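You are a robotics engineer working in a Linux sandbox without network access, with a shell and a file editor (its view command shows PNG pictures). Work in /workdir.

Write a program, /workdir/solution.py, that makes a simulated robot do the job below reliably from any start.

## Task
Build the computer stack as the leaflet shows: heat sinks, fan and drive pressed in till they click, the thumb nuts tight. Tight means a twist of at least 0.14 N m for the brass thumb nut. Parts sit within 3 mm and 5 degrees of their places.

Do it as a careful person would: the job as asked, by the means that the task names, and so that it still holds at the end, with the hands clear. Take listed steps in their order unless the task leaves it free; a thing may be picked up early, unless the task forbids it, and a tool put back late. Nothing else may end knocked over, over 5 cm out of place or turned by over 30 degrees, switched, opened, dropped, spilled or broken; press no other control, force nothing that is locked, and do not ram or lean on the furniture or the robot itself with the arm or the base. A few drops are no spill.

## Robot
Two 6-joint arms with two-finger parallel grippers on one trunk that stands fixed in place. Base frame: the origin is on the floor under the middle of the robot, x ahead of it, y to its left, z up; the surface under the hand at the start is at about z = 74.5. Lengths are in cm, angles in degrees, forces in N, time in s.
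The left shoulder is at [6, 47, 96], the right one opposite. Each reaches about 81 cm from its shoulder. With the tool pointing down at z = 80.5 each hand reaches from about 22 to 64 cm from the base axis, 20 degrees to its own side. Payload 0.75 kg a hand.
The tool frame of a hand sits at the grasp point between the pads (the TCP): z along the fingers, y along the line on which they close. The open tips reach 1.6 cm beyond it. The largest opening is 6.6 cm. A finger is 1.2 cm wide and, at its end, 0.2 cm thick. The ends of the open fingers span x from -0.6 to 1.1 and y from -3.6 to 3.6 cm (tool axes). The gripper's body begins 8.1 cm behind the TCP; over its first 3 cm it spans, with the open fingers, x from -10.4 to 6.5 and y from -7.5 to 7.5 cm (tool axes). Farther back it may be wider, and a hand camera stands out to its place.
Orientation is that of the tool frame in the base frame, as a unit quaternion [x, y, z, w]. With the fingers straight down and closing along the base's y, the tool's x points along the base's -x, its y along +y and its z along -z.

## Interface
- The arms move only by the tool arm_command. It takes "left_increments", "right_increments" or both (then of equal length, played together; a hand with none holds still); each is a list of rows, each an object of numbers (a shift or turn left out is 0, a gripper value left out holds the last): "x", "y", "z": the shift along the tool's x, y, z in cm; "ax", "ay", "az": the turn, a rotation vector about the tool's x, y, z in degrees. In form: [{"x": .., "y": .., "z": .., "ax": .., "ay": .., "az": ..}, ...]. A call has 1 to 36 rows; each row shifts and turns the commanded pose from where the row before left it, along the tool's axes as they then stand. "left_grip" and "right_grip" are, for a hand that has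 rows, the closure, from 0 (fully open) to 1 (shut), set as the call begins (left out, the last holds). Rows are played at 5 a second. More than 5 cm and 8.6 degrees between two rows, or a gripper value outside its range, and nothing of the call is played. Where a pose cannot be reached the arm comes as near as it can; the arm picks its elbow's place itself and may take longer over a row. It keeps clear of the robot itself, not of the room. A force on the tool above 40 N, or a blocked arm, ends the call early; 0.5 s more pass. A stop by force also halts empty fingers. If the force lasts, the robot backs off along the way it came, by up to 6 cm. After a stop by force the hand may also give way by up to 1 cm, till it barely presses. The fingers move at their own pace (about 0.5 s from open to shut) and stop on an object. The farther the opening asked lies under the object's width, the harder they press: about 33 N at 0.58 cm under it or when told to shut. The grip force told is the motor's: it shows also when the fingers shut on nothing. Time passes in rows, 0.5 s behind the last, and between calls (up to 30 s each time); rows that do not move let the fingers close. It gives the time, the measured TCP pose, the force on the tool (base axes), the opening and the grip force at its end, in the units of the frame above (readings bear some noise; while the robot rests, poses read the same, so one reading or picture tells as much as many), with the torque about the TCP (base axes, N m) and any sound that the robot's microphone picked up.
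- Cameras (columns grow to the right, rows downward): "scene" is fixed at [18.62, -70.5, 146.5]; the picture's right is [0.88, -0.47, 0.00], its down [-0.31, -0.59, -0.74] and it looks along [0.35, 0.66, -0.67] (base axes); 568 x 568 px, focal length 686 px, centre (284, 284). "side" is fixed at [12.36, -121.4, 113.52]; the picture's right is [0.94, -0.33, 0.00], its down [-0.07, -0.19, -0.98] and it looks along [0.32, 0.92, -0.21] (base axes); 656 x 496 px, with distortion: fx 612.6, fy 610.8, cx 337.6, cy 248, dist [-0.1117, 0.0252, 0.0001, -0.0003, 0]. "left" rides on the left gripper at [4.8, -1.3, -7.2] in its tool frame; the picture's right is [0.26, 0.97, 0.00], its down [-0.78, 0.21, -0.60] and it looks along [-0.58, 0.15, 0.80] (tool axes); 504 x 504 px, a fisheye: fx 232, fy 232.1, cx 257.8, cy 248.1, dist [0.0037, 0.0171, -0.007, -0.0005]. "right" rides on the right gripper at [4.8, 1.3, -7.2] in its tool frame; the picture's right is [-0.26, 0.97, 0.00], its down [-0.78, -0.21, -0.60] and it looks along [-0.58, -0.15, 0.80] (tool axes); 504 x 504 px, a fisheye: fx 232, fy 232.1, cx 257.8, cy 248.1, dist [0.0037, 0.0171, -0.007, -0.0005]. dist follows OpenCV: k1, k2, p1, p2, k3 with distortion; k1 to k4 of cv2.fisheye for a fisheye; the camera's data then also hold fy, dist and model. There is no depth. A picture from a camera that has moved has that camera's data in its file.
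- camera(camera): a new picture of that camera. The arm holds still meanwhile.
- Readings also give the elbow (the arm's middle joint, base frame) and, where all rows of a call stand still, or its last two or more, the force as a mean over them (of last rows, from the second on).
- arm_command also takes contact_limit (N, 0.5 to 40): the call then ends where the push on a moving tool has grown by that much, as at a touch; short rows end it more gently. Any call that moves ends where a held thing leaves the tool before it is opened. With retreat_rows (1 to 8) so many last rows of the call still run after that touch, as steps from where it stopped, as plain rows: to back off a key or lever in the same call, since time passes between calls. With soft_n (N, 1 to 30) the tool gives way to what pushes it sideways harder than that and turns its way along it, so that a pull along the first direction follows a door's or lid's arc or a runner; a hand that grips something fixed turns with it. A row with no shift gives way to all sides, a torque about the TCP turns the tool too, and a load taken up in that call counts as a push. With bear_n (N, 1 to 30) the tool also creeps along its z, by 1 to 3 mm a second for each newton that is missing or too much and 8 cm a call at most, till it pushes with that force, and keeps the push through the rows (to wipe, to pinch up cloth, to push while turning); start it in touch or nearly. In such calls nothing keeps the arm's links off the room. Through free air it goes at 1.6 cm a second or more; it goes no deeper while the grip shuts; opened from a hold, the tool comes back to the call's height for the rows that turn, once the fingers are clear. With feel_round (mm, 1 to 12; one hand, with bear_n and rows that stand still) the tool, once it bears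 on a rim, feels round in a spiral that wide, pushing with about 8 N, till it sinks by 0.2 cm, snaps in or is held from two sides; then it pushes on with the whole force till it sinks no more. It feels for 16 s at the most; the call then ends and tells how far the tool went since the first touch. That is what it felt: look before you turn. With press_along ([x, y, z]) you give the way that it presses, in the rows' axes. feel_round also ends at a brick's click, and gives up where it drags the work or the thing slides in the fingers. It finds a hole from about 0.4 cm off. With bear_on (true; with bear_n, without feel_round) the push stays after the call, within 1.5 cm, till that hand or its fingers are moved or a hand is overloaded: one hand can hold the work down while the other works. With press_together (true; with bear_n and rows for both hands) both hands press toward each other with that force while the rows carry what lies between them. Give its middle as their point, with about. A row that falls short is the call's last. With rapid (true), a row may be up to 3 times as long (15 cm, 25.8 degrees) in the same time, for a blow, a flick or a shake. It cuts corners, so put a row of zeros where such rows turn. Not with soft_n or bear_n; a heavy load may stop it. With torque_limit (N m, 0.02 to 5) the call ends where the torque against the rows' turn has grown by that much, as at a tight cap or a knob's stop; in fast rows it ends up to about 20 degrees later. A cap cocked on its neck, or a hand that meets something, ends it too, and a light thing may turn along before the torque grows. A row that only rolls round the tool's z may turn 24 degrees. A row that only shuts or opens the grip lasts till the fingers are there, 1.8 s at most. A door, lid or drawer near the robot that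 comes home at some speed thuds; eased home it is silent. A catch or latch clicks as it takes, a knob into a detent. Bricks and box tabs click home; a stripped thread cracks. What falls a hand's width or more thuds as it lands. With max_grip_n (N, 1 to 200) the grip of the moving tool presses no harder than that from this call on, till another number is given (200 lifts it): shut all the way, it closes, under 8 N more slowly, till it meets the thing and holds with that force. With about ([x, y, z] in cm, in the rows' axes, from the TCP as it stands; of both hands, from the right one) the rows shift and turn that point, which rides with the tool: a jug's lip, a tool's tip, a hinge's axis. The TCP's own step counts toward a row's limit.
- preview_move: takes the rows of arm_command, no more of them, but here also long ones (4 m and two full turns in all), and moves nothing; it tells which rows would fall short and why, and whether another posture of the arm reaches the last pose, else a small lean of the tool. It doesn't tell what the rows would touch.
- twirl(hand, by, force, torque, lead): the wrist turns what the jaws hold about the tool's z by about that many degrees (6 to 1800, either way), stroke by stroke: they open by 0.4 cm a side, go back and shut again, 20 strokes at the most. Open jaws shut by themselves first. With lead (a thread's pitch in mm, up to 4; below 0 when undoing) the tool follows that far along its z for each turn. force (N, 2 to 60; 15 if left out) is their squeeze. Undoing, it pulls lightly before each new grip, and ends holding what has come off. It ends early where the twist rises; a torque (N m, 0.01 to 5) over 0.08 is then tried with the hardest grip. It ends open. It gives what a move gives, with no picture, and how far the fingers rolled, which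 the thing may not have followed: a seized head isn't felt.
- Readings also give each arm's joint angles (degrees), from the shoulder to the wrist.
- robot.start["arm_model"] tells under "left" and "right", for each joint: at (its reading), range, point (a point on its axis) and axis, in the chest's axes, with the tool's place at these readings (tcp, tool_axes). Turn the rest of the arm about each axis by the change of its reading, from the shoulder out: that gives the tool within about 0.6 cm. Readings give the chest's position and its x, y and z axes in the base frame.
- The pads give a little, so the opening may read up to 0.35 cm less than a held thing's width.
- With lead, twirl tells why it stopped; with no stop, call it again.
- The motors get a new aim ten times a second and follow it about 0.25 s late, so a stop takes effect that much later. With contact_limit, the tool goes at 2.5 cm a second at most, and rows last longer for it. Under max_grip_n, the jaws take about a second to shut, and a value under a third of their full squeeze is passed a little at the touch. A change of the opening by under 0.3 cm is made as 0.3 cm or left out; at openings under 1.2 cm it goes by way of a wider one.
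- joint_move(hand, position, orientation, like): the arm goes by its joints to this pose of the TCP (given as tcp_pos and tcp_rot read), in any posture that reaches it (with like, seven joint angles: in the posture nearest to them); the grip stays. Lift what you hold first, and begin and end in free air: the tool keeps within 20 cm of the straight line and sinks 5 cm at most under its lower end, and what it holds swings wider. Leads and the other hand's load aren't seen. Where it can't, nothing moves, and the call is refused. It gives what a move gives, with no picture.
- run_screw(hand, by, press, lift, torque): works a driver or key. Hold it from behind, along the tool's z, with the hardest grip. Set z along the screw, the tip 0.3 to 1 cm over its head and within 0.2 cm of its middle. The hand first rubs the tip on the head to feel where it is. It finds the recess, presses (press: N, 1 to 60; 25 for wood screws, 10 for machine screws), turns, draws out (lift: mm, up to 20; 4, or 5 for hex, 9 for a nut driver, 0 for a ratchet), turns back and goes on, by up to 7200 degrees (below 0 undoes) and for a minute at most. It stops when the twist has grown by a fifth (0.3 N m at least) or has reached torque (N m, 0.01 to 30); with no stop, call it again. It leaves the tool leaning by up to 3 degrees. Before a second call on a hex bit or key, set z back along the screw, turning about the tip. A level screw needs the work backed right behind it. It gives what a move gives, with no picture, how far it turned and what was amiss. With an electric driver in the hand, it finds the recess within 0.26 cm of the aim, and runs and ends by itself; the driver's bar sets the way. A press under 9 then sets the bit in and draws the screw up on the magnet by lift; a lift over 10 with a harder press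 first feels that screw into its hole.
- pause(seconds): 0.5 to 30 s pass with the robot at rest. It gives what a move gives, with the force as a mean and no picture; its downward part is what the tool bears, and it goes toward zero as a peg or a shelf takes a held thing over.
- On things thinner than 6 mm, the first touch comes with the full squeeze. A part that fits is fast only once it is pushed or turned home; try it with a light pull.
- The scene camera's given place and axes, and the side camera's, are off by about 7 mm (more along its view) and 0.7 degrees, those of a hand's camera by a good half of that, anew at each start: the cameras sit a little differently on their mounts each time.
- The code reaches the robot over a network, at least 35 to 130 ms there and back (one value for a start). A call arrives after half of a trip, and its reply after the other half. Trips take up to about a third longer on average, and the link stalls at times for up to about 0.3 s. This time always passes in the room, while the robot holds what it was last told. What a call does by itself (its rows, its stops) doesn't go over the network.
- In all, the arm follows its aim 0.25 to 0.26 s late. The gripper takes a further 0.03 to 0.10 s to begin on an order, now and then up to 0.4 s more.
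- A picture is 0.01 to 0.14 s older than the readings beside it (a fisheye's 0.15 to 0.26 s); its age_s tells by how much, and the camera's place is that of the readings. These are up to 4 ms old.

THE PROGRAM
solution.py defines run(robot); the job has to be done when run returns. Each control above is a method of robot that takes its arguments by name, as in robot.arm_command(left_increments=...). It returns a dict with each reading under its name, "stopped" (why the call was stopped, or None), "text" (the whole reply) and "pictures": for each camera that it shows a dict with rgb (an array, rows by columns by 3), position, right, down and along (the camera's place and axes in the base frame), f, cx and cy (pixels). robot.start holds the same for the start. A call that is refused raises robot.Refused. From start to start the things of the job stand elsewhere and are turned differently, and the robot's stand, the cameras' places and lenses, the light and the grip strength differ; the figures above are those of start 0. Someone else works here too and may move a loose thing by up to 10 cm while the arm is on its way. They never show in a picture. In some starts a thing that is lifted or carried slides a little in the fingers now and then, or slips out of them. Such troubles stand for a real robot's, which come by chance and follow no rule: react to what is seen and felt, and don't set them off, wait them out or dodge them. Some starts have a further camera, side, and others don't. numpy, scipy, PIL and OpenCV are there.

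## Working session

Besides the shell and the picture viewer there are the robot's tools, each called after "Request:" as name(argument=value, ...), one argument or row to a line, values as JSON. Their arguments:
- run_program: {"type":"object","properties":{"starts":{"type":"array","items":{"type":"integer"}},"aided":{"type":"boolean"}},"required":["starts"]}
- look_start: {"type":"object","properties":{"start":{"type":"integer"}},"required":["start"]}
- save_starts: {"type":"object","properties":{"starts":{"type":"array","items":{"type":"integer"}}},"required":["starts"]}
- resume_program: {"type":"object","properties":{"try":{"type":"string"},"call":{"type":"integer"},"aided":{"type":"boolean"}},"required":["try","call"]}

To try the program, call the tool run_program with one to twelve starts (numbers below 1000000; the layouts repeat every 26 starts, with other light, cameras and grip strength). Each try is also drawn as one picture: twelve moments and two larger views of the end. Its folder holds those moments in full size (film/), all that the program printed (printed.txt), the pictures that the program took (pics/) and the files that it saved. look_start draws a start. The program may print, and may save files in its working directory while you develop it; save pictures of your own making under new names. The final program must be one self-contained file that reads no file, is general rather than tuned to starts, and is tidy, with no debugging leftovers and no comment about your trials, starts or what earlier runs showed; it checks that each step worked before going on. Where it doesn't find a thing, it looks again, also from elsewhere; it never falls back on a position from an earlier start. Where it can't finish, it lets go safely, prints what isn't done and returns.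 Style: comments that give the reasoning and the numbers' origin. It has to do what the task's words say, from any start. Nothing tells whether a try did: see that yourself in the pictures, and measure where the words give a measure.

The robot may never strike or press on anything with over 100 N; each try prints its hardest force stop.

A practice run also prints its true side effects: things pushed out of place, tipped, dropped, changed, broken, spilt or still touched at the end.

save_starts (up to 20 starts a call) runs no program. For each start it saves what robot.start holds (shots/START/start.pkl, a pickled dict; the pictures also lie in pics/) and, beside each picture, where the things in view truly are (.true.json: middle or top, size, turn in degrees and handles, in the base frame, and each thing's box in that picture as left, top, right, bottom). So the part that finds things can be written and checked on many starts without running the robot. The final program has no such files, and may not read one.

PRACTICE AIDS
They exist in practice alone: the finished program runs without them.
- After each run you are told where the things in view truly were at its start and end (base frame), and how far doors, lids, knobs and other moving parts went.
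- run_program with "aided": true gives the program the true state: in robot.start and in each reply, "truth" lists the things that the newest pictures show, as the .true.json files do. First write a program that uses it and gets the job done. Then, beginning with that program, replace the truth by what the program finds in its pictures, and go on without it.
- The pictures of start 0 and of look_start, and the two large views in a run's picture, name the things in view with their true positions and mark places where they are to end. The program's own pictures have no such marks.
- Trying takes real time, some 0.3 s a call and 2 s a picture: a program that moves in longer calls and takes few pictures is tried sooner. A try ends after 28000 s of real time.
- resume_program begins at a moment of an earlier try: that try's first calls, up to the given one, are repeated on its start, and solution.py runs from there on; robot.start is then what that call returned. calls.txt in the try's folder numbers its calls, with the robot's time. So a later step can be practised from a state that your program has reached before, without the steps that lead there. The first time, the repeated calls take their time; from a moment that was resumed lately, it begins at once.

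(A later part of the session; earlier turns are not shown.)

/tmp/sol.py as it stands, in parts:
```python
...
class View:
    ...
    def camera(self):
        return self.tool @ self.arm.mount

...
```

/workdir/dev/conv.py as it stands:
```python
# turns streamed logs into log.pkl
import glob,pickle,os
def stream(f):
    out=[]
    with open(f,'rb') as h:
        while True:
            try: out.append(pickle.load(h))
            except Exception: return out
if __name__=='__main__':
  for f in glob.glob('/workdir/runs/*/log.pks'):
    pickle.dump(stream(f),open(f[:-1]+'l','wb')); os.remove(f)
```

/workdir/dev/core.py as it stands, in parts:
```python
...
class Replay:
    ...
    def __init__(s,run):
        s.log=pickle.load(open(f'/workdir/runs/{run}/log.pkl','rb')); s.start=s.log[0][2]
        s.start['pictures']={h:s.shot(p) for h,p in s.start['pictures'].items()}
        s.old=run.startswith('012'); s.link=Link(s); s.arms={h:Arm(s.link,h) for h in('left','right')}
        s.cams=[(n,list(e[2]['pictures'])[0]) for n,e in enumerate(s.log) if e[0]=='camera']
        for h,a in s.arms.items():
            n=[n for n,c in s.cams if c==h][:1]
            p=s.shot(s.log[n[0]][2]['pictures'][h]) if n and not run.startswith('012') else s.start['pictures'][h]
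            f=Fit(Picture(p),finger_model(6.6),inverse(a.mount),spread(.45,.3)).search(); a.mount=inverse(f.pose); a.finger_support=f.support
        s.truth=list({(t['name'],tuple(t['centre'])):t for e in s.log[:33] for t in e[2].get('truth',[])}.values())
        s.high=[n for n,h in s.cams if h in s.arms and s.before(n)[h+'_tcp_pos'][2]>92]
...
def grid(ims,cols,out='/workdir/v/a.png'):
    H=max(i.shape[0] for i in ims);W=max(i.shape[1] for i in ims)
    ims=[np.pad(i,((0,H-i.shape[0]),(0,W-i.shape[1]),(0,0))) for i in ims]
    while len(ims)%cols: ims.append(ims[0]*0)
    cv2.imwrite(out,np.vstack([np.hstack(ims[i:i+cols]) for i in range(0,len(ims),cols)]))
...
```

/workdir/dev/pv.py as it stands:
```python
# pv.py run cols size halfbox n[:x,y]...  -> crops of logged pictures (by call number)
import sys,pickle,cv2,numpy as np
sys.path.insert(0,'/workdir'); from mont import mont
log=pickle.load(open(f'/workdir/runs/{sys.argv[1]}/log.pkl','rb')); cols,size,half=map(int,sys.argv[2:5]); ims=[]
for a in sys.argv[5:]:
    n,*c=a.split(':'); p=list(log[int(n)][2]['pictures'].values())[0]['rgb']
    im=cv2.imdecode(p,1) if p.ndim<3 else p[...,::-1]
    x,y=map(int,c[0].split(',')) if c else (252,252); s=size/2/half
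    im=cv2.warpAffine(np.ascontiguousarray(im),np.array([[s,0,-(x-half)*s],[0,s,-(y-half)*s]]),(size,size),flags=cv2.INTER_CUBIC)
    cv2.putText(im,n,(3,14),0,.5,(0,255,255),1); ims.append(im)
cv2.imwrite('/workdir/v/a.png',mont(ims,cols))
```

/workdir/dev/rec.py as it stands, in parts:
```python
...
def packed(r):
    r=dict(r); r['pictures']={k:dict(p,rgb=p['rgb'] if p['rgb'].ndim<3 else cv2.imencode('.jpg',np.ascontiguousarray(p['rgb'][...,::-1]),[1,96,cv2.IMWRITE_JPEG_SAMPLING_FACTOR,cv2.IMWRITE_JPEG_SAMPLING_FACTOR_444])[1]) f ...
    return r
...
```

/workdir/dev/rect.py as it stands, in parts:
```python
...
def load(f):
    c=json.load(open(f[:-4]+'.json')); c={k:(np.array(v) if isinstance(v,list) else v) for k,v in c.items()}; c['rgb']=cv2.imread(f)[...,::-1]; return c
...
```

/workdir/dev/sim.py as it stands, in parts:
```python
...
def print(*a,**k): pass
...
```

View /workdir/v/a.png

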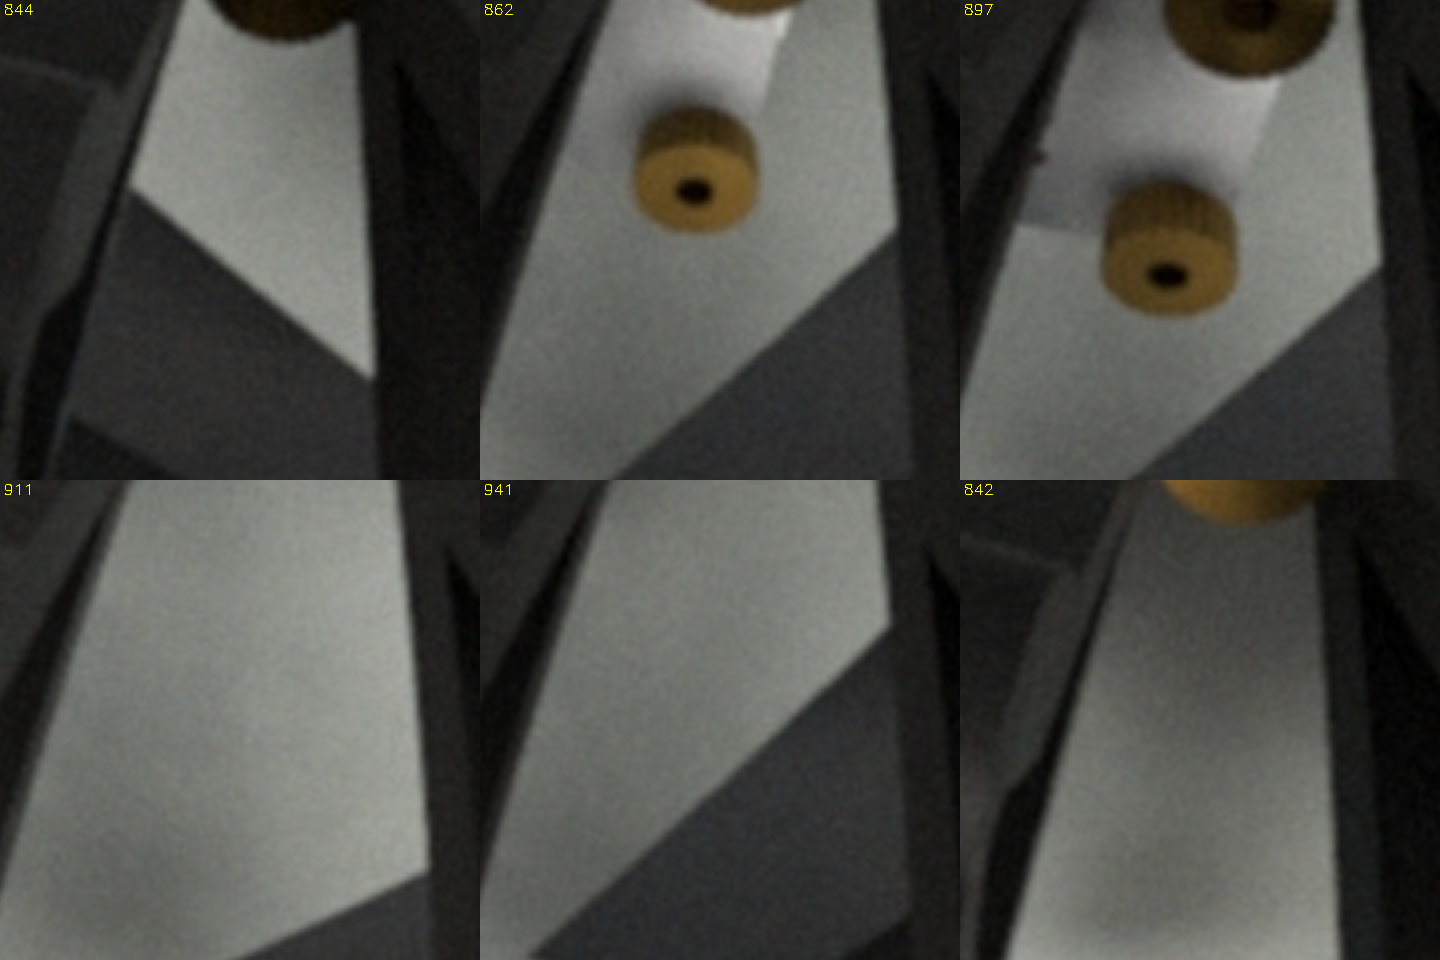

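```bash
cd /workdir && for r in 47 38 40 44; do echo == $r; sed -n '/ step 2$/,/ step 3$/p' runs/021_start$r/notes.txt | grep -aE 'gap|check|call|trouble|settle|load' | cut -c1-170 | head -34; done
```

```text
== 47
110 t204 load small heat sink sup 0.83 exp 27 sur 1 [ 0.06 -0.05 -0.01][-0.4 -0.   0.2] [ 0.53 -0.03  2.26]
112 t207 load small heat sink sup 0.83 exp 26 sur 0 [-0.02 -0.   -0.02][-0.1  0.8  0. ] [ 0.54 -0.03  2.23]
127 t233 load small heat sink sup 0.75 exp 27 sur 1 [ 0.07  0.03 -0.01][ 0.3  0.2 -0.1] [0.53 0.02 2.28]
129 t240 load small heat sink sup 0.65 exp 28 sur 0 [ 0.04  0.   -0.01][ 0.3  0.  -0.1] [0.57 0.01 2.27]
132 t244 load small heat sink sup 0.68 exp 28 sur 0 [ 0.01  0.01 -0.03][0.4 0.2 0.1] [0.59 0.   2.24]
136 t248 settle 3 0.06 [-0.05 -0.03  0.02]
137 t250 gap small heat sink -0.01 0.30
142 t256 check small heat sink sup 0.83 exp 28 sur 1 [-0.11  0.01  0.06][ 0.1 -0.2  0.1]
146 t262 gap press [ 0.06 -0.24 -0.02] 6 [1.9, -2.4, 11.0]
147 t264 gap press [ 0.04 -0.26 -0.03] 11 [-1.3, 0.8, 12.9]
148 t265 gap press [ 0.04 -0.26 -0.04] 16 [0.0, -1.3, 18.0]
149 t266 gap press [ 0.04 -0.26 -0.04] 21 [5.6, -6.1, 23.6]
150 t268 gap press [ 0.04 -0.26 -0.04] 26 [-4.8, 2.9, 24.2]
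151 t269 gap press [ 0.03 -0.26 -0.04] 31 [2.9, -3.3, 29.2]
152 t271 gap press [ 0.04 -0.26 -0.05] 36 [5.6, -5.7, 34.6]
153 t273 trouble the small heat sink didn't click
154 t273 check small heat sink sup 0.73 exp 30 sur 2 [-0.12 -0.    0.11][ 0.3 -0.3 -1.1]
158 t280 gap press [ 0.01 -0.28 -0.05] 6 [-5.4, 4.1, 11.7]
159 t281 gap press [-0.   -0.29 -0.05] 11 [-5.2, 3.6, 14.0]
160 t283 gap press [-0.   -0.29 -0.05] 16 [1.2, -1.3, 18.3]
161 t284 gap press [-0.01 -0.29 -0.06] 21 [3.8, -4.7, 22.3]
162 t285 gap press [-0.01 -0.29 -0.06] 26 [-3.7, 3.1, 24.9]
163 t287 gap press [-0.01 -0.28 -0.07] 31 [0.7, -2.0, 26.6]
164 t288 gap press [-0.01 -0.28 -0.06] 36 [5.4, -6.0, 33.1]
165 t290 gap press [-0.01 -0.28 -0.07] 41 [6.2, -5.8, 38.9]
166 t292 trouble the small heat sink didn't click
167 t292 check small heat sink sup 0.77 exp 28 sur 1 [-0.09 -0.04  0.08][ 0.4 -0.2 -0.4]
171 t299 gap press [-0.02 -0.29 -0.05] 6 [-4.1, 2.4, 12.0]
172 t300 gap press [-0.02 -0.28 -0.06] 11 [0.5, -1.9, 13.7]
173 t302 gap press [-0.03 -0.29 -0.06] 16 [4.0, -3.7, 19.0]
174 t303 gap press [-0.03 -0.3  -0.06] 21 [-6.3, 4.2, 20.2]
175 t304 gap press [-0.02 -0.29 -0.07] 26 [1.2, -2.0, 26.5]
176 t306 gap press [-0.03 -0.29 -0.06] 31 [0.7, -1.6, 29.0]
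177 t307 gap press [-0.02 -0.29 -0.07] 36 [8.0, -8.8, 36.5]
== 38
133 t245 load small heat sink sup 0.76 exp 21 sur 0 [-0.23  0.01  0.14][-0.2  2.6  1. ] [0.33 0.03 2.36]
135 t248 load small heat sink sup 0.72 exp 23 sur 1 [-0.15  0.07  0.18][ 0.8  3.1 -1.5] [0.3  0.05 2.51]
138 t252 load small heat sink sup 0.63 exp 23 sur 1 [ 0.07 -0.   -0.23][ 0.3  1.1 -0. ] [0.42 0.04 2.27]
142 t256 settle 3 0.04 [0.03 0.02 0.04]
143 t258 gap small heat sink -0.02 0.30
148 t263 check small heat sink sup 0.79 exp 28 sur 1 [-0.08  0.01  0.08][ 0.3 -0.1 -0.3]
152 t271 gap press [-0.19 -0.22 -0.03] 6 [2.6, -4.8, 15.5]
153 t272 gap press [-0.24 -0.21 -0.07] 11 [-2.3, 1.1, 15.3]
154 t274 gap press [-0.22 -0.21 -0.09] 16 [0.5, -1.7, 20.7]
155 t275 gap press [-0.21 -0.22 -0.09] 21 [0.7, -2.7, 23.8]
156 t276 gap press [-0.23 -0.21 -0.08] 26 [-7.1, 7.5, 23.8]
157 t278 gap press [-0.2  -0.23 -0.11] 31 [-4.1, 4.6, 33.4]
158 t279 gap press [-0.23 -0.22 -0.11] 36 [-4.0, 4.8, 35.2]
159 t282 trouble the small heat sink didn't click
160 t282 check small heat sink sup 0.83 exp 29 sur 1 [-0.14 -0.02  0.09][ 0.4 -0.2 -0.3]
164 t289 gap press [ 0.   -0.16  0.05] 6 [-3.9, 4.8, 15.0]
165 t291 gap press [-0.19 -0.18 -0.08] 11 [-4.3, 4.6, 17.6]
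166 t292 gap press [-0.19 -0.18 -0.1 ] 16 [-0.9, 0.7, 22.7]
167 t293 gap press [-0.18 -0.18 -0.11] 21 [0.4, -1.7, 28.7]
168 t294 gap press [-0.2  -0.17 -0.11] 26 [-4.8, 5.7, 27.6]
169 t296 gap press [-0.2  -0.17 -0.12] 31 [-3.6, 4.0, 31.0]
170 t297 gap press [-0.21 -0.18 -0.12] 36 [-0.1, -1.1, 35.4]
171 t299 trouble the small heat sink didn't click
172 t299 check small heat sink sup 0.83 exp 30 sur 1 [-0.09 -0.03  0.12][ 0.3 -0.2 -0.4]
176 t306 gap press [-0.17 -0.12  0.01] 6 [-0.3, -2.5, 16.8]
177 t308 gap press [-0.36 -0.18 -0.1 ] 11 [-9.5, 9.2, 18.4]
178 t309 gap press [-0.4  -0.17 -0.12] 16 [0.2, -4.3, 21.2]
179 t310 gap press [-0.4  -0.17 -0.13] 21 [-6.8, 7.6, 22.7]
180 t312 gap press [-0.4  -0.18 -0.14] 26 [-7.3, 7.8, 27.1]
181 t313 gap press [-0.4  -0.18 -0.15] 31 [3.1, -3.7, 34.0]
182 t315 call arm_command None heard: snap
182 t315 gap press [-0.4  -0.15 -0.17] 36 [-1.7, 1.2, 32.9]
== 40
109 t208 load small heat sink sup 0.80 exp 19 sur 0 [-0.15  0.   -0.08][ 0.2  0.3 -0.4] [ 0.11 -0.01  2.18]
111 t211 load small heat sink sup 0.83 exp 19 sur 0 [-0.   -0.01 -0.  ][ 0.1  0.  -0.2] [ 0.11 -0.02  2.18]
126 t235 load small heat sink sup 0.80 exp 26 sur 0 [-0.1   0.04 -0.01][ 0.3 -0.4 -0.1] [0.46 0.02 2.37]
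128 t239 load small heat sink sup 0.75 exp 24 sur 0 [ 0.01 -0.02  0.02][-0.2 -0.1  0.1] [0.47 0.01 2.38]
131 t242 load small heat sink sup 0.74 exp 26 sur 0 [-0.01  0.02 -0.01][ 0.1  0.3 -0. ] [0.47 0.03 2.37]
134 t245 settle 2 0.06 [0.03 0.05 0.04]
135 t247 gap small heat sink -0.03 0.30
140 t252 check small heat sink sup 0.79 exp 28 sur 0 [-0.04 -0.02  0.03][ 0.5 -0.  -0.1]
144 t260 call arm_command None heard: snap
144 t260 gap press [ 0.   -0.11 -0.02] 6 [-4.8, 4.3, 16.6]
== 44
```

```bash
cd /workdir && cat src/c_models.py
```

```text
# ---------------------------------------------------------------------------
# The parts. Sizes are in cm, measured by fitting these models to close-ups.
# Each part's origin lies in the middle of its underside. The frame's x runs to
# the right in the leaflet, with the orange stripe in front (at -y).
# ---------------------------------------------------------------------------

PLATE_TOP = 1.13
POST_TOP = 7.42
POSTS = [(-5.6, -2.2), (5.6, -2.2), (-5.6, 2.2), (5.6, 2.2)]
STUDS = [(-3.8, -2.3), (2.0, -2.3), (-3.8, 2.3), (2.0, 2.3)]
BOARD = 0.16                      # thickness of the two circuit boards
MAIN_LEVEL = PLATE_TOP + 0.55     # undersides above the table, once built
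ADDON_LEVEL = PLATE_TOP + 3.0
PANEL_LEVEL = ADDON_LEVEL + BOARD + 2.2


def frame_model():
    model = Model()
    model.rectangle(0, 0, PLATE_TOP, 7.5, 4.2, BRIGHT, corner=0.6)
    model.block(0, 0, 0, PLATE_TOP, 7.5, 4.2)
    model.rectangle(0, -3.645, PLATE_TOP, 6.58, 0.335, WARM)
    for x, y in POSTS:
        model.rod(x, y, PLATE_TOP + 0.3, POST_TOP - 0.5, 0.275, DARK, count=14)
        model.drum(x, y, PLATE_TOP, POST_TOP - 0.4, 0.275)
        model.circle(x, y, POST_TOP, 0.19, EITHER, count=10)
    for x, y in STUDS:
        model.drum(x, y, PLATE_TOP, MAIN_LEVEL, 0.29)
        for z in (PLATE_TOP, MAIN_LEVEL - 0.05):
            model.circle(x, y, z, 0.29, WARM, count=12, weight=0.7)
    return model


def add_socket(model, x, y, height, half_x, half_y):
    """A white rim, 0.225 thick, on a board."""
    model.rectangle(x, y, BOARD + height, half_x, half_y, BRIGHT)
    model.rectangle(x, y, BOARD + height, half_x - 0.225, half_y - 0.225, DARK, weight=0.4)
    for side in (-1, 1):
        model.block(x + side * (half_x - 0.11), y, BOARD, BOARD + height, 0.11, half_y)
        model.block(x, y + side * (half_y - 0.11), BOARD, BOARD + height, half_x, 0.11)


def main_model():
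    model = Model()
    model.rectangle(0, 0, BOARD, 4.4, 2.9, DARK, corner=0.4)
    model.block(0, 0, 0, BOARD, 4.4, 2.9)
    for x, y in STUDS:
        model.circle(x, y, BOARD, 0.324, WARM + BRIGHT / 2, count=12)
    add_socket(model, -1.0, 1.0, 0.5, 1.55, 1.55)
    add_socket(model, 3.2, 0.2, 0.5, 0.95, 0.95)
    for x, half, height in ((-2.55, 0.8, 1.35), (-0.85, 0.7, 1.55), (0.75, 0.7, 1.55)):
        model.rectangle(x, -2.1, BOARD + height, half, 0.8, BRIGHT)
        model.block(x, -2.1, BOARD, BOARD + height, half, 0.8)
    return model


def addon_model():
    model = Model()
    model.rectangle(0, 0, BOARD, 6.4, 2.95, PURPLE, corner=0.4)
    model.block(0, 0, 0, BOARD, 6.4, 2.95)
    for x, y in POSTS:
        model.circle(x, y, BOARD, 0.496, YELLOW, count=14)
        model.circle(x, y, BOARD, 0.32, DARK / 2 - YELLOW, count=12)
    model.circle(-2.3, 0, BOARD, 1.738, YELLOW, count=36)
    add_socket(model, -2.3, 0, 0.4, 2.25, 2.25)
    add_socket(model, 2.7, 0, 0.4, 1.35, 2.35)
    model.block(0.6, 0, BOARD, BOARD + 0.82, 0.25, 1.8)
    return model


def panel_model():
    model = Model()
    model.rectangle(0, 0, 0.3, 6.4, 2.95, BRIGHT, corner=0.4)
    model.block(0, 0, 0, 0.3, 6.4, 2.95)
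    for x, y in POSTS:
        model.circle(x, y, 0.3, 0.335, DARK, count=14)
    for x in np.arange(-5, 6) * 0.7:
        for side in (-1, 1):
            edge = x + side * 0.133
            model.line((edge, -1.4, 0.3), (edge, 1.4, 0.3), (-side, 0, 0), DARK, 0.7, count=5)
            model.line((x - 0.03, side * 1.66, 0.3), (x + 0.03, side * 1.66, 0.3),
                       (0, -side, 0), DARK, count=1)
    return model


def spacer_model(height, look):
    model = Model(step=0.17)
    model.tube(0.7, 0.32, height, look, look)
    return model


def nut_model():
    """A knurled head on a narrow collar. Its top may glare white, and its bore be lit."""
    head, model = Model(step=0.17), Model()
    head.tube(0.955, 0.305, 0.9, WARM + DARK / 2, EITHER, bore_weight=0.4)
    model.include(head, z=0.3)
    model.drum(0, 0, 0, 0.3, 0.55)
    return model


def finned_model(half_x, half_y, height, look, teeth, foot=0.0):
    """A block with pins or fins. The drive's stands on a black board, its foot."""
    body, model = Model(step=0.15), Model()
    body.box(half_x, half_y, height - foot, look, teeth=teeth)
    model.include(body, z=foot)
    model.solids[:, 2] = 0
    return model


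def fan_model():
    model = Model()
    model.box(2.0, 2.0, 1.2, DARK, corner=0.25)
    model.circle(0, 0, 1.2, 0.68, BRIGHT, count=24)
    for x in (-1.6, 1.6):
        for y in (-1.6, 1.6):
            model.circle(x, y, 1.2, 0.14, DARK, count=6, weight=0.5)
    return model


# The fingers are V-shaped blades. Their ends are 1 cm wide, and the middle of
# an end lies a little toward the camera from the tool's axis.
TIP = 1.64
PAD_X = 0.36
FULL_OPENING = 6.6


def finger_model(opening):
    """The three edges of each finger that its camera sees against the room."""
    model = Model()
    for side in (-1, 1):
        inner = side * opening / 2
        model.line((0.76, inner, TIP), (-0.04, inner, TIP), (0, side, -1), DARK, 2, count=8)
        model.line((-0.12, inner, TIP), (-2.546, inner + side * 0.672, -5), (1, 0, 0), DARK,
                   count=40)
        model.line((0.845, inner + side * 0.234, TIP), (1.575, inner + side * 1.796, -2),
                   (-1, 0, 0), DARK, count=25)
    return model


def finger_hulls(opening):
    """Corners of convex pieces, in the tool's axes, that cover the fingers."""
    blade = [(0.85, 0, TIP), (0.85, 0.24, TIP), (-0.12, 0, TIP), (-0.12, 0.24, TIP),
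             (-2.8, 0.7, -5.7), (-2.8, 2.6, -5.7), (1.95, 0.55, -3.8), (1.95, 2.6, -3.8)]
    knuckle = [(x, y, z) for x, z in ((1.7, -3.7), (2.7, -4.2), (3.1, -5.2), (2.7, -8.5),
                                      (-2.5, -8.5), (-2.5, -5.5)) for y in (0.6, 3.0)]
    return [(np.array(piece) + (0, opening / 2, 0)) * (1, side, 1)
            for piece in (blade, knuckle) for side in (-1, 1)]


class Kind:
    """A sort of thing: its model, its size, how many there are and how it repeats.

    period is the turn in degrees after which it looks the same (0 if round).
    colour names its class of pixels, and hues the range its blob's hue lies in.
    """

    def __init__(self, name, model, size, count, period, colour=None, hues=(-180, 180)):
        self.name, self.model, self.size = name, model, np.array(size, float)
        self.count, self.period, self.colour, self.hues = count, period, colour, hues


FRAME = Kind("frame", frame_model(), (15, 8.4, POST_TOP), 1, 360, "warm", (12, 39))
MAIN = Kind("main board", main_model(), (8.8, 5.8, 1.7), 1, 360, "dark")
ADDON = Kind("add-on board", addon_model(), (12.8, 5.9, 1.0), 1, 360, "purple")
PANEL = Kind("top panel", panel_model(), (12.8, 5.9, 0.3), 1, 180, "striped")
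FAN = Kind("fan", fan_model(), (4, 4, 1.2), 1, 90, "dark")
DRIVE = Kind("drive", finned_model(1.1, 2.1, 1.2, RED, (5, 0), 0.18), (2.2, 4.2, 1.2), 1, 180,
             "red")
LARGE_SINK = Kind("large heat sink", finned_model(1.3, 1.3, 1.6, BLUE, (7, 7)), (2.6, 2.6, 1.6), 1,
                  90, "blue")
SMALL_SINK = Kind("small heat sink", finned_model(0.7, 0.7, 1.4, WARM, (4, 4)), (1.4, 1.4, 1.4), 1,
                  90, "warm", (10, 28))
LONG_SPACER = Kind("long spacer", spacer_model(3.0, DARK), (1.4, 1.4, 3.0), 4, 0, "dark")
SHORT_SPACER = Kind("short spacer", spacer_model(2.2, YELLOW), (1.4, 1.4, 2.2), 4, 0,
                    "warm", (38, 70))
NUT = Kind("thumb nut", nut_model(), (1.9, 1.9, 1.2), 4, 0, "warm", (28, 48))
BOARDS = (MAIN, ADDON, PANEL)
SPACERS = (LONG_SPACER, SHORT_SPACER)
SMALL_PARTS = (FAN, DRIVE, LARGE_SINK, SMALL_SINK, LONG_SPACER, SHORT_SPACER, NUT)
KINDS = (FRAME, ADDON, PANEL, MAIN) + SMALL_PARTS
SNAPPING = (LARGE_SINK, SMALL_SINK, FAN, DRIVE)

# The leaflet's steps: the part, its place in the frame's axes, and the height at which its
# underside meets the pins, the socket's rim or the post that guides it there.
ON_MAIN, ON_ADDON = MAIN_LEVEL + BOARD, ADDON_LEVEL + BOARD
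STEPS = ([(MAIN, (0, 0, MAIN_LEVEL), MAIN_LEVEL + 0.5),
          (LARGE_SINK, (-1.0, 1.0, ON_MAIN + 0.1), ON_MAIN + 0.5),
          (SMALL_SINK, (3.2, 0.2, ON_MAIN + 0.1), ON_MAIN + 0.5)]
         + [(LONG_SPACER, (x, y, PLATE_TOP), POST_TOP) for x, y in POSTS]
         + [(ADDON, (0, 0, ADDON_LEVEL), POST_TOP),
            (FAN, (-2.3, 0, ON_ADDON), ON_ADDON + 0.4),
            (DRIVE, (2.7, 0, ON_ADDON), ON_ADDON + 0.4)]
         + [(SHORT_SPACER, (x, y, ON_ADDON), POST_TOP) for x, y in POSTS]
         + [(PANEL, (0, 0, PANEL_LEVEL), POST_TOP)]
         + [(NUT, (x, y, PANEL_LEVEL + 0.3), POST_TOP) for x, y in POSTS])
```

```bash
cd /workdir && sed -n '/ step 15$/,$p' runs/021_start45/notes.txt | grep -aE 'gap|check|trouble|centred|step|closed' | cut -c1-130 | head -70; cat runs/021_start45/printed.txt
```

```text
547 t909 step 15
553 t920 closed 1.79 1.90 [-0.01  0.01  0.01][ 0.3 -0.  -0. ] True
562 t936 gap thumb nut 0.21 0.50
563 t943 gap roll [41.99 23.39 83.64] -159.50 0.00 1.77
568 t947 check thumb nut sup 0.77 exp 40 sur 3 [ 0.07 -0.09  0.23][ 0.2  0.2 -0. ]
574 t965 check nut sup 0.74 exp 40 sur 0 [-0.1   0.04  0.  ][-0. -0.  0.]
577 t969 centred [42.06 23.4  81.56] [ 0.02 -0.06  2.22]
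578 t974 gap roll [42.08 23.36 83.76] -159.90 0.03 1.79
581 t979 check nut sup 0.71 exp 40 sur 0 [ 0.04  0.04 -0.02][-0.  0.  0.]
583 t981 centred [42.1  23.44 81.49] [ 0.04 -0.05  2.22]
584 t987 gap roll [42.03 23.5  83.65] -159.80 0.00 1.79
587 t992 check nut sup 0.70 exp 40 sur 0 [-0.05  0.07 -0.03][-0.1  0.   0. ]
589 t994 centred [42.05 23.51 81.42] [ 0.07 -0.02  2.05]
590 t999 gap roll [42.09 23.4  83.6 ] -159.70 0.00 1.77
593 t1005 check nut sup 0.68 exp 40 sur 1 [ 0.15 -0.02 -0.05][-0.  0.  0.]
595 t1007 centred [42.2  23.49 81.32] [ 0.04 -0.07  2.08]
596 t1013 gap roll [42.03 23.62 83.38] -159.80 0.05 1.79
599 t1018 check nut sup 0.61 exp 40 sur 1 [-0.01  0.2  -0.04][-0. -0.  0.]
600 t1019 centred [42.19 23.69 81.23] [0.02 0.08 2.16]
601 t1024 gap roll [42.13 23.72 83.28] -159.80 -0.02 1.77
604 t1029 check nut sup 0.65 exp 40 sur 0 [-0.03  0.01 -0.01][-0.  0.  0.]
607 t1032 centred [42.16 23.7  81.17] [0.03 0.03 2.19]
608 t1036 gap roll [42.15 23.72 83.35] 30.20 -0.11 1.77
611 t1039 check nut sup 0.59 exp 40 sur 1 [-0.11  0.1  -0.06][-0. -0.  0.]
613 t1041 centred [42.05 23.8  81.11] [0.38 0.03 2.12]
614 t1049 gap tighten True [42.2  24.42 83.41] 116.30 0.18 1.77
617 t1052 check nut sup 0.54 exp 35 sur 0 [-0.02 -0.07 -0.01][ 0. -0.  0.]
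618 t1054 centred [42.03 23.73 81.05] [0.05 0.02 2.08]
619 t1056 gap roll [41.58 22.79 83.16] 95.40 0.03 0.00
622 t1060 check nut sup 0.69 exp 27 sur 10 [0.01 0.63 0.07][-0.  -0.1  0. ]
626 t1065 centred [42.04 24.36 81.12] [0.35 0.11 2.17]
627 t1069 gap tighten False [42.37 25.48 83.29] 135.90 0.01 0.00
630 t1072 check nut sup 0.21 exp 35 sur 13 [ 0.28 -0.65 -0.02][0. 0. 0.]
631 t1074 centred [42.04 24.36 81.08] [0.05 0.01 2.08]
632 t1076 gap roll [42.78 25.4  83.15] 114.10 -0.01 0.00
635 t1079 check nut sup 0.23 exp 33 sur 14 [ 0.07 -0.74 -0.02][ 0.1 -0.   0. ]
639 t1084 centred [42.04 24.36 81.08] [ 0.35 -0.06  2.07]
640 t1089 gap tighten True [42.15 25.05 83.39] 114.70 -0.02 0.00
643 t1092 check nut sup 0.00 exp 36 sur 0 [0.01 0.04 0.  ][-0.  0.  0.]
644 t1094 centred [42.04 24.36 81.03] [0.   0.03 2.19]
645 t1098 gap roll [42.17 24.32 83.11] -159.90 -0.05 0.00
648 t1104 check nut sup 0.04 exp 28 sur 1 [-0.11  0.11  0.02][-0. -0. -0.]
652 t1110 centred [42.04 24.36 80.99] [-0.61 -0.7   2.39]
653 t1115 gap roll [42.23 25.3  82.9 ] -159.40 0.00 0.00
656 t1120 check nut sup 0.02 exp 29 sur 1 [ 0.02 -0.15 -0.  ][ 0.  0. -0.]
660 t1126 centred [42.04 24.36 80.94] [0.31 0.43 2.03]
661 t1130 gap roll [42.15 24.51 83.04] -160.10 0.00 0.00
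664 t1136 check nut sup 0.00 exp 37 sur 0 [ 0.01 -0.03 -0.  ][0. 0. 0.]
668 t1140 centred [42.04 24.36 80.9 ] [0.12 0.08 2.2 ]
669 t1145 gap roll [42.08 24.24 83.09] -159.50 -0.05 0.00
672 t1148 trouble the thumb nut doesn't get tight
680 t1178 trouble unseen thumb nut
709 t1253 check nut sup 0.51 exp 40 sur 6 [ 0.06 -0.02 -0.24][ 0. -0. -0.]
713 t1258 centred [45.41 25.06 81.33] [0.12 0.06 2.07]
714 t1260 gap roll [45.46 25.13 83.43] 142.80 -0.01 1.79
717 t1262 check nut sup 0.61 exp 40 sur 6 [ 0.11 -0.22 -0.21][ 0.  0. -0.]
718 t1264 centred [45.53 24.84 81.12] [0.33 0.09 2.21]
719 t1272 gap tighten True [45.64 25.57 83.23] 117.20 0.23 1.74
722 t1275 check nut sup 0.57 exp 31 sur 0 [-0.04  0.01  0.  ][ 0. -0. -0.]
724 t1278 centred [45.49 24.84 81.08] [ 0.1  -0.1   2.21]
725 t1280 gap roll [45.54 25.01 83.27] 146.00 -0.16 1.77
728 t1282 check nut sup 0.62 exp 40 sur 0 [ 0.05 -0.01 -0.02][-0.  0.  0.]
730 t1284 centred [45.54 24.83 81.05] [ 0.28 -0.    2.16]
731 t1293 gap tighten True [45.74 25.37 83.4 ] 117.60 0.17 1.74
734 t1296 check nut sup 0.60 exp 33 sur 1 [ 0.07 -0.18 -0.04][0. 0. 0.]
735 t1297 centred [45.61 24.66 80.97] [0.04 0.04 2.24]
736 t1299 gap roll [45.68 24.72 83.22] 140.60 -0.11 1.77
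739 t1302 check nut sup 0.66 exp 40 sur 0 [-0.    0.05  0.06][ 0. -0.  0.]
741 t1304 centred [45.6  24.71 81.03] [0.32 0.02 2.2 ]
742 t1313 gap tighten True [45.93 25.21 83.37] 117.50 0.14 1.74
thumb nut: the thumb nut doesn't get tight
thumb nut: the thumb nut doesn't get tight
thumb nut: the thumb nut doesn't get tight
thumb nut: the thumb nut doesn't get tight
thumb nut: the fingers missed the thumb nut
thumb nut: the fingers missed the thumb nut
thumb nut: the fingers missed the thumb nut
thumb nut: the fingers missed the thumb nut
thumb nut: the fingers missed the thumb nut
thumb nut: the thumb nut doesn't get tight
not done: thumb nut, thumb nut, thumb nut
calls 1585 sim 2863 real 2476 cpu 259 mem 285
```

```bash
cd /workdir && sed -n '/ step 15$/,$p' runs/021_start46/notes.txt | grep -aE 'gap (roll|tighten)|trouble|step|closed' | cut -c1-130 | head -70; cat runs/021_start46/printed.txt
```

```text
657 t1163 step 15
663 t1173 closed 1.76 1.90 [-0.01  0.14  0.04][-0.1 -0.1  0.5] True
677 t1202 gap roll [44.52 11.95 83.48] -159.20 0.05 1.76
690 t1234 gap roll [44.39 12.13 83.69] -159.80 0.02 1.78
694 t1244 gap roll [44.4  12.13 83.63] -159.10 -0.02 1.76
702 t1258 gap roll [44.29 12.37 83.51] -159.50 0.01 1.76
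706 t1268 gap roll [44.31 12.46 83.45] -159.00 0.04 1.78
710 t1280 gap roll [44.33 12.48 83.4 ] -159.40 0.05 1.76
718 t1293 gap roll [44.36 12.44 83.51] 27.60 -0.15 1.76
726 t1308 gap tighten True [44.5  12.87 83.67] 116.70 0.24 1.74
733 t1316 gap roll [44.38 12.08 83.45] 152.20 -0.01 0.35
741 t1327 gap tighten False [44.27 12.36 83.33] 149.30 0.02 1.12
748 t1337 gap roll [44.31 11.98 83.27] -159.80 0.00 0.00
753 t1348 gap roll [44.6  12.76 82.89] -159.60 0.07 0.00
761 t1364 gap roll [43.99 11.64 83.2 ] -158.10 0.01 0.00
769 t1381 gap roll [44.66 12.79 82.76] -158.70 0.01 0.00
777 t1397 gap roll [44.61 12.26 83.08] -159.70 -0.01 0.00
780 t1400 trouble the thumb nut doesn't get tight
788 t1429 trouble unseen thumb nut
822 t1510 gap roll [43.54  7.9  83.37] 153.60 -0.16 1.76
828 t1519 gap tighten False [44.07  8.57 83.39] 146.30 0.00 1.76
834 t1524 step 16
841 t1546 closed 1.76 1.90 [ 0.05 -0.05  0.11][ 0.3  0.1 -0. ] True
859 t1578 closed 1.76 1.90 [0.1  0.03 0.02][-0.   0.3 -0. ] True
861 t1579 trouble the thumb nut can't be brought to its place as it is held
875 t1603 closed 1.76 1.90 [-0.04  0.05  0.01][-0.  -0.1 -0. ] True
877 t1604 trouble the thumb nut can't be brought to its place as it is held
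892 t1628 closed 1.76 1.90 [0.05 0.06 0.05][ 0.   0.1 -0.1] True
894 t1629 trouble the thumb nut can't be brought to its place as it is held
909 t1652 closed 1.76 1.90 [-0.06  0.05  0.02][-0.  -0.2 -0. ] True
911 t1654 trouble the thumb nut can't be brought to its place as it is held
926 t1678 closed 1.76 1.90 [0.03 0.1  0.07][-0.   0.1  0. ] True
928 t1679 trouble the thumb nut can't be brought to its place as it is held
943 t1703 closed 1.76 1.90 [-0.03  0.03  0.01][-0. -0. -0.] True
945 t1705 trouble the thumb nut can't be brought to its place as it is held
945 t1705 step 16
thumb nut: the thumb nut doesn't get tight
thumb nut: the thumb nut can't be brought to its place as it is held
thumb nut: the thumb nut can't be brought to its place as it is held
thumb nut: the thumb nut can't be brought to its place as it is held
thumb nut: the thumb nut can't be brought to its place as it is held
thumb nut: the thumb nut can't be brought to its place as it is held
thumb nut: the thumb nut can't be brought to its place as it is held
not done: thumb nut, thumb nut, thumb nut
calls 956 sim 1723 real 1496 cpu 264 mem 282
```

```bash
cd /workdir && python - <<'E'
import pickle,glob,numpy as np
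for f in sorted(glob.glob('runs/021*/log.pkl')):
    L=pickle.load(open(f,'rb'))
    g=[r['left_grasp_force'] for _,_,r in L if 'left_grasp_force' in r]
    print(f,np.max(g), [x['yaw'] for x in L[140][2].get('truth',[]) if 'frame' in x['name']] or '')
E
cat > solution.py <<'E'
RESUME=('021_start45',607)
def experiment(rec):
    def cmd(rows,**k): return rec.arm_command(left_increments=rows,**k)
    Z=[{'x':0.}]
    def meas(tag):
        rs=[cmd(Z*2) for _ in range(3)]; r=rs[-1]
        rec.camera(camera='left')
        print(tag,len(rec.log)-1,'j %.1f'%r['left_joint angles'][-1],'Tz %.3f'%np.mean([q['left_wrist_torque'][2] for q in rs]),[q['left_wrist_torque'][2] for q in rs],r['left_tcp_pos'],r['left_grip_width'],r['left_force'])
    cmd([{'x':-.15},{'x':-.15}]+Z); cmd(Z*3,left_grip=1)
    A=dict(about=[.33,0,0])
    cmd([{'az':8.}]*10,**A)
    for k in range(36):
        cmd([{'az':3.}],**A); meas('fwd')
    for k in range(30):
        cmd([{'az':-3.}],**A); meas('back')
    r=rec.twirl(hand='left',by=200,force=60,torque=.2); print(r['text'][-700:])
    rec.camera(camera='left')
exec(open('/workdir/dev/harness.py').read())
E
```

```text
runs/021_start30/log.pkl 28.0 [72.0]
runs/021_start38/log.pkl 32.9 [-159.0]
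runs/021_start39/log.pkl 30.7 [20.0]
runs/021_start40/log.pkl 34.2 [105.0]
runs/021_start41/log.pkl 33.7 [103.0]
runs/021_start42/log.pkl 31.8 [-38.0]Traceback (most recent call last):
  File "<stdin>", line 5, in <module>
IndexError: list index out of range
```

Request:
resume_program(
  try="021_start45",
  call=607,
  aided=true,
)

```text
start 45: the program ran to its end; ended at 1312 s after 335 calls; force stops 0; side effects: none; picture: runs/022_start45/film.png
truly, at the start (base frame, cm): stack frame middle [41.2, 17.3, 78.2], turned -127.0 degrees; main board middle [47.8, 30.4, 76.4], turned -2.0 degrees; add-on board middle [40.0, 43.5, 76.2], turned -85.0 degrees; vented top panel middle [49.2, 44.4, 75.8], turned -85.0 degrees; long spacer middle [48.9, -3.6, 76.6], turned 79.0 degrees; short spacer middle [54.7, -7.2, 75.2], turned -81.0 degrees; long spacer middle [38.9, -5.0, 76.0], turned -164.0 degrees; short spacer middle [32.7, -13.4, 75.6], turned -136.0 degrees; long spacer middle [56.9, -11.9, 76.0], turned -126.0 degrees; short spacer middle [56.0, 16.3, 75.6], turned -80.0 degrees; long spacer middle [37.2, -0.1, 76.0], turned 83.0 degrees; short spacer middle [55.0, 21.8, 75.6], turned 91.0 degrees; large heat sink middle [33.1, 29.1, 75.3], turned 30.0 degrees; small heat sink middle [28.9, -13.8, 75.2], turned -48.0 degrees; small fan middle [55.5, 29.5, 75.1], turned 44.0 degrees; finned drive middle [45.5, 31.6, 75.1], turned -79.0 degrees
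truly, at the end (base frame, cm): stack frame middle [40.9, 18.0, 78.2], turned -126.0 degrees; main board middle [40.9, 17.9, 77.1], turned -126.0 degrees; add-on board middle [40.9, 18.0, 79.1], turned -126.0 degrees; vented top panel middle [40.9, 18.0, 81.1], turned -126.0 degrees; long spacer middle [46.0, 21.2, 77.1], turned 177.0 degrees; short spacer middle [39.4, 12.1, 79.9], turned 116.0 degrees; long spacer middle [35.9, 14.7, 77.1], turned 98.0 degrees; short spacer middle [46.0, 21.2, 79.8], turned -52.0 degrees; long spacer middle [39.4, 12.2, 77.1], turned 170.0 degrees; short spacer middle [35.8, 14.8, 79.9], turned 38.0 degrees; long spacer middle [42.5, 23.8, 77.1], turned 49.0 degrees; short spacer middle [42.4, 23.8, 79.8], turned -90.0 degrees; large heat sink middle [42.3, 18.2, 77.3], turned 54.0 degrees; small heat sink middle [39.2, 15.2, 77.2], turned 54.0 degrees; small fan middle [42.3, 19.8, 79.4], turned -126.0 degrees; finned drive middle [39.4, 15.8, 79.4], turned -126.0 degrees
7, 83.22] 1.77 [-2.2, 1.7, -2.4]
back 850 j 6.8 Tz -0.110 [-0.13, -0.1, -0.1] [42.69, 22.97, 83.22] 1.77 [-1.2, 1.5, -0.8]
back 855 j 9.6 Tz -0.123 [-0.18, -0.11, -0.08] [42.7, 22.97, 83.22] 1.77 [1.3, -0.7, -0.9]
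back 860 j 12.5 Tz -0.103 [-0.1, -0.08, -0.13] [42.71, 22.98, 83.21] 1.77 [-2.2, 0.5, 1.4]
back 865 j 15.6 Tz -0.087 [-0.14, -0.09, -0.03] [42.72, 22.98, 83.22] 1.77 [-4.3, 2.3, -1.1]
back 870 j 18.9 Tz -0.017 [-0.03, 0.0, -0.02] [42.73, 22.96, 83.24] 1.77 [-3.1, 2.5, -3.8]
back 875 j 21.9 Tz -0.083 [-0.09, -0.1, -0.06] [42.74, 22.98, 83.23] 1.77 [0.9, -1.2, -1.6]
back 880 j 24.7 Tz -0.100 [-0.09, -0.13, -0.08] [42.75, 22.99, 83.23] 1.77 [1.8, -1.1, -1.3]
back 885 j 27.9 Tz -0.003 [-0.02, -0.01, 0.02] [42.75, 23.0, 83.23] 1.77 [-1.4, 1.1, -1.3]
back 890 j 30.9 Tz -0.020 [-0.03, -0.01, -0.02] [42.76, 23.01, 83.23] 1.77 [-3.4, 0.9, -1.5]
back 895 j 34.0 Tz -0.010 [0.02, -0.01, -0.04] [42.77, 23.02, 83.24] 1.77 [-1.7, 0.4, -2.9]
back 900 j 36.3 Tz -0.090 [-0.11, -0.09, -0.07] [42.79, 23.05, 83.22] 1.77 [3.2, -2.7, 0.4]
back 905 j 39.7 Tz 0.027 [0.0, 0.05, 0.03] [42.79, 23.06, 83.23] 1.77 [-1.5, -0.2, -2.7]
back 910 j 42.8 Tz -0.040 [-0.07, -0.03, -0.02] [42.8, 23.07, 83.23] 1.77 [-1.4, -0.9, -3.1]
back 915 j 45.7 Tz 0.000 [0.04, -0.03, -0.01] [42.82, 23.08, 83.23] 1.77 [-1.5, 0.1, -0.2]
back 920 j 48.5 Tz 0.000 [0.0, 0.01, -0.01] [42.82, 23.09, 83.23] 1.77 [0.6, -1.6, -1.2]
back 925 j 51.9 Tz 0.000 [0.0, -0.03, 0.03] [42.82, 23.09, 83.23] 1.77 [-1.3, 0.6, -2.7]
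back 930 j 54.4 Tz -0.087 [-0.1, -0.06, -0.1] [42.82, 23.11, 83.24] 1.77 [2.3, -2.3, -0.3]
back 935 j 57.8 Tz 0.030 [0.04, 0.04, 0.01] [42.81, 23.12, 83.24] 1.77 [1.1, -1.7, -2.8]
back 940 j 60.5 Tz 0.007 [0.0, 0.02, 0.0] [42.81, 23.13, 83.25] 1.77 [1.7, -0.8, -2.4]
[4.8, -4.3, -3.2]
left_mean force: [6.19, -3.77, -2.73]
left_wrist_torque: [0.06, 0.2, 0.04]
left_grip_width: 2.83
left_grasp_force: 0.1
left_joint angles: [32.7, 26.0, 0.0, 99.3, 0.1, 52.9, -138.7]
left_elbow: [21.6, 37.0, 120.29]
right_tcp_pos: [24.4, -38.46, 100.09]
right_tcp_rot: [-0.003, 1.0, -0.019, 0.017]
right_force: [-0.5, -0.3, -0.3]
right_mean force: [0.06, 0.1, -0.46]
right_wrist_torque: [-0.01, 0.03, 0.01]
right_grip_width: 2.47
right_grasp_force: 0.0
right_joint angles: [27.8, -29.5, 0.0, 129.1, -2.9, 79.6, 27.9]
right_elbow: [-2.51, -51.5, 125.01]
chest position: [0.01, -0.0, 96.0]
chest axes: [[1.0, 0.0, 0.0], [0.0, 1.0, 0.0], [0.0, 0.0, 1.0]]
fingers rolled: 200.0
strokes: 2
calls 943 sim 0 real 431 cpu 2 mem 159
```

```bash
cd /workdir && python dev/conv.py; awk '/^(fwd|back)/{printf "%s %s %s %s | ", $1,$2,$4,$6; if(++n%6==0)print ""}' runs/022_start45/printed.txt; python - <<'E'
import pickle,numpy as np,cv2,re
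import matplotlib; matplotlib.use('Agg'); import matplotlib.pyplot as plt
L=pickle.load(open('runs/022_start45/log.pkl','rb'))
print(max(r.get('left_grasp_force',0) for _,_,r in L))
rows=[l.split() for l in open('runs/022_start45/printed.txt') if l.startswith(('fwd','back'))]
plt.figure(figsize=(12,4))
for t in('fwd','back'):
    plt.plot([float(r[3]) for r in rows if r[0]==t],[float(r[5]) for r in rows if r[0]==t],'.-')
plt.grid(); plt.savefig('v/b.png')
E
python dev/pv.py 022_start45 4 360 45 615:265,205 620:265,205 700:265,205 705:265,205 760:265,205 765:265,205 770:265,205 775:265,205
```

```text
fwd 615 76.0 0.007 | fwd 620 72.9 0.050 | fwd 625 70.0 0.007 | fwd 630 66.9 0.030 | fwd 635 63.7 0.023 | fwd 640 61.1 0.087 | 
fwd 645 58.0 0.017 | fwd 650 55.2 0.053 | fwd 655 52.0 0.053 | fwd 660 49.7 0.123 | fwd 665 46.3 0.057 | fwd 670 43.5 0.083 | 
fwd 675 40.2 0.073 | fwd 680 37.2 0.073 | fwd 685 35.0 0.143 | fwd 690 31.9 0.130 | fwd 695 28.8 0.147 | fwd 700 26.0 0.157 | 
fwd 705 22.7 0.117 | fwd 710 19.5 0.100 | fwd 715 16.7 0.080 | fwd 720 13.7 0.040 | fwd 725 10.6 0.087 | fwd 730 7.5 0.047 | 
fwd 735 4.3 0.023 | fwd 740 1.6 0.047 | fwd 745 -1.3 0.077 | fwd 750 -4.1 0.100 | fwd 755 -6.7 0.167 | fwd 760 -9.7 0.193 | 
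fwd 765 -12.9 0.100 | fwd 770 -15.8 0.113 | fwd 775 -18.9 0.130 | fwd 780 -21.9 0.110 | fwd 785 -25.2 0.093 | fwd 790 -28.2 0.060 | 
back 795 -25.7 -0.067 | back 800 -23.1 -0.107 | back 805 -19.9 -0.140 | back 810 -16.6 -0.060 | back 815 -13.8 -0.047 | back 820 -11.1 -0.100 | 
back 825 -8.1 -0.087 | back 830 -5.0 -0.083 | back 835 -1.7 -0.020 | back 840 0.8 -0.103 | back 845 3.9 -0.083 | back 850 6.8 -0.110 | 
back 855 9.6 -0.123 | back 860 12.5 -0.103 | back 865 15.6 -0.087 | back 870 18.9 -0.017 | back 875 21.9 -0.083 | back 880 24.7 -0.100 | 
back 885 27.9 -0.003 | back 890 30.9 -0.020 | back 895 34.0 -0.010 | back 900 36.3 -0.090 | back 905 39.7 0.027 | back 910 42.8 -0.040 | 
back 915 45.7 0.000 | back 920 48.5 0.000 | back 925 51.9 0.000 | back 930 54.4 -0.087 | back 935 57.8 0.030 | back 940 60.5 0.007 | Traceback (most recent call last):
  File "<stdin>", line 2, in <module>
ModuleNotFoundError: No module named 'matplotlib'
```

View /workdir/v/a.png

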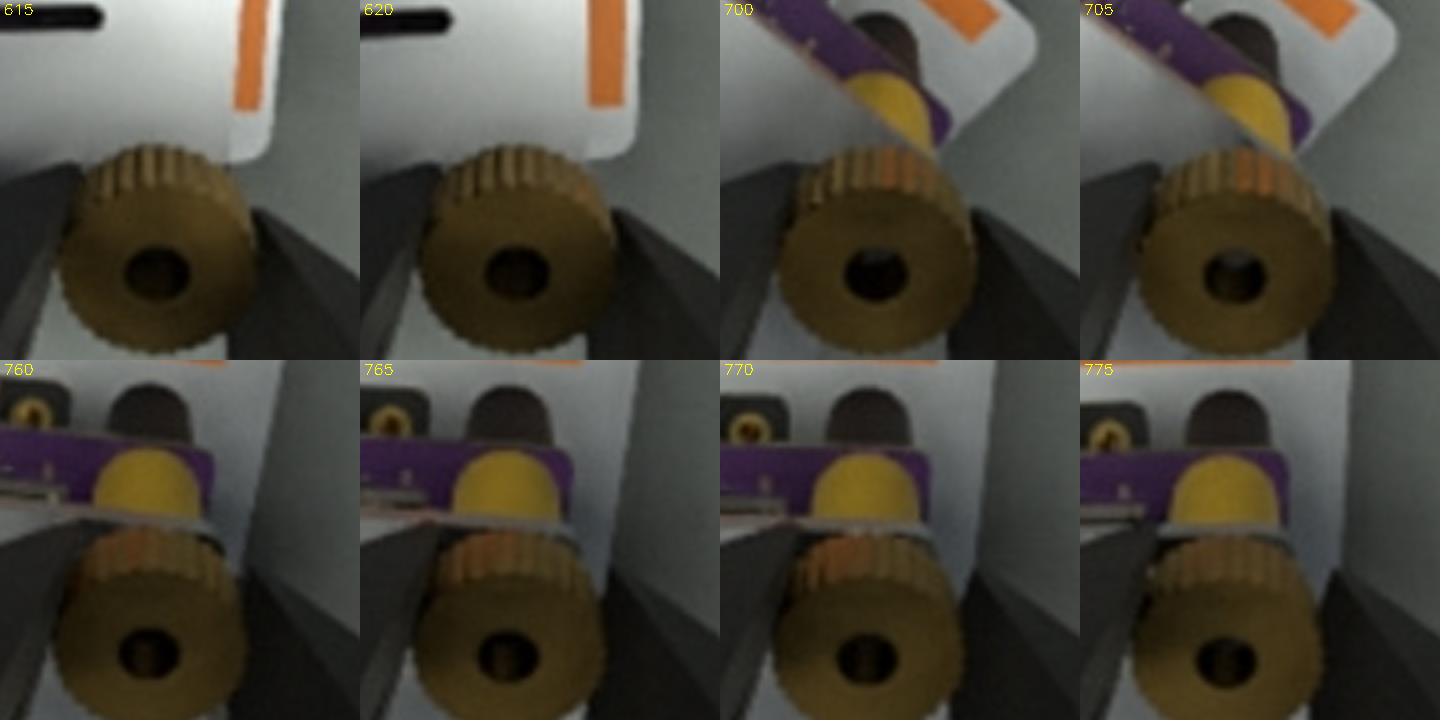

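```bash
cd /workdir && cat > /tmp/rib.py <<'E'
import pickle,numpy as np,cv2,sys
run=sys.argv[1]
L=pickle.load(open(f'runs/{run}/log.pkl','rb'))
rows=[l.split() for l in open(f'runs/{run}/printed.txt') if l.startswith(('fwd','back'))]
strips=[]
for r in rows:
    im=cv2.imdecode(L[int(r[1])][2]['pictures']['left']['rgb'],1).astype(np.float32)
    g=cv2.GaussianBlur(im.sum(2),(0,0),3)[216:238,250:272]
    y,x=np.unravel_index(g.argmin(),g.shape); w=np.maximum(g.min()+12-g,0); ys,xs=np.indices(g.shape)
    cx,cy=250+(w*xs).sum()/w.sum(),216+(w*ys).sum()/w.sum()
    a=np.radians(np.linspace(-60,60,480)); band=[]
    for dy in np.linspace(4,9,8):
        band.append(cv2.remap(im,(cx+24*np.sin(a))[None].astype(np.float32),(cy-21*np.cos(a)-dy)[None].astype(np.float32),cv2.INTER_CUBIC)[0])
    b=np.mean(band,0).sum(1); hp=b/cv2.GaussianBlur(b[None],(0,0),25)[0]
    s=np.clip(128+600*(hp-1),0,255).astype(np.uint8); s=np.tile(s,(13,1)); s=np.hstack([s,np.zeros((13,230),np.uint8)])
    cv2.putText(s,' '.join([r[0],r[1],r[3],r[5],'%.0f'%cy]),(484,11),0,.4,255,1); strips.append(s)
cv2.imwrite('v/a.png',np.vstack(strips))
print(max(r.get('left_grasp_force',0) for _,_,r in L))
E
python /tmp/rib.py 022_start45
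```

```text
24.9
```

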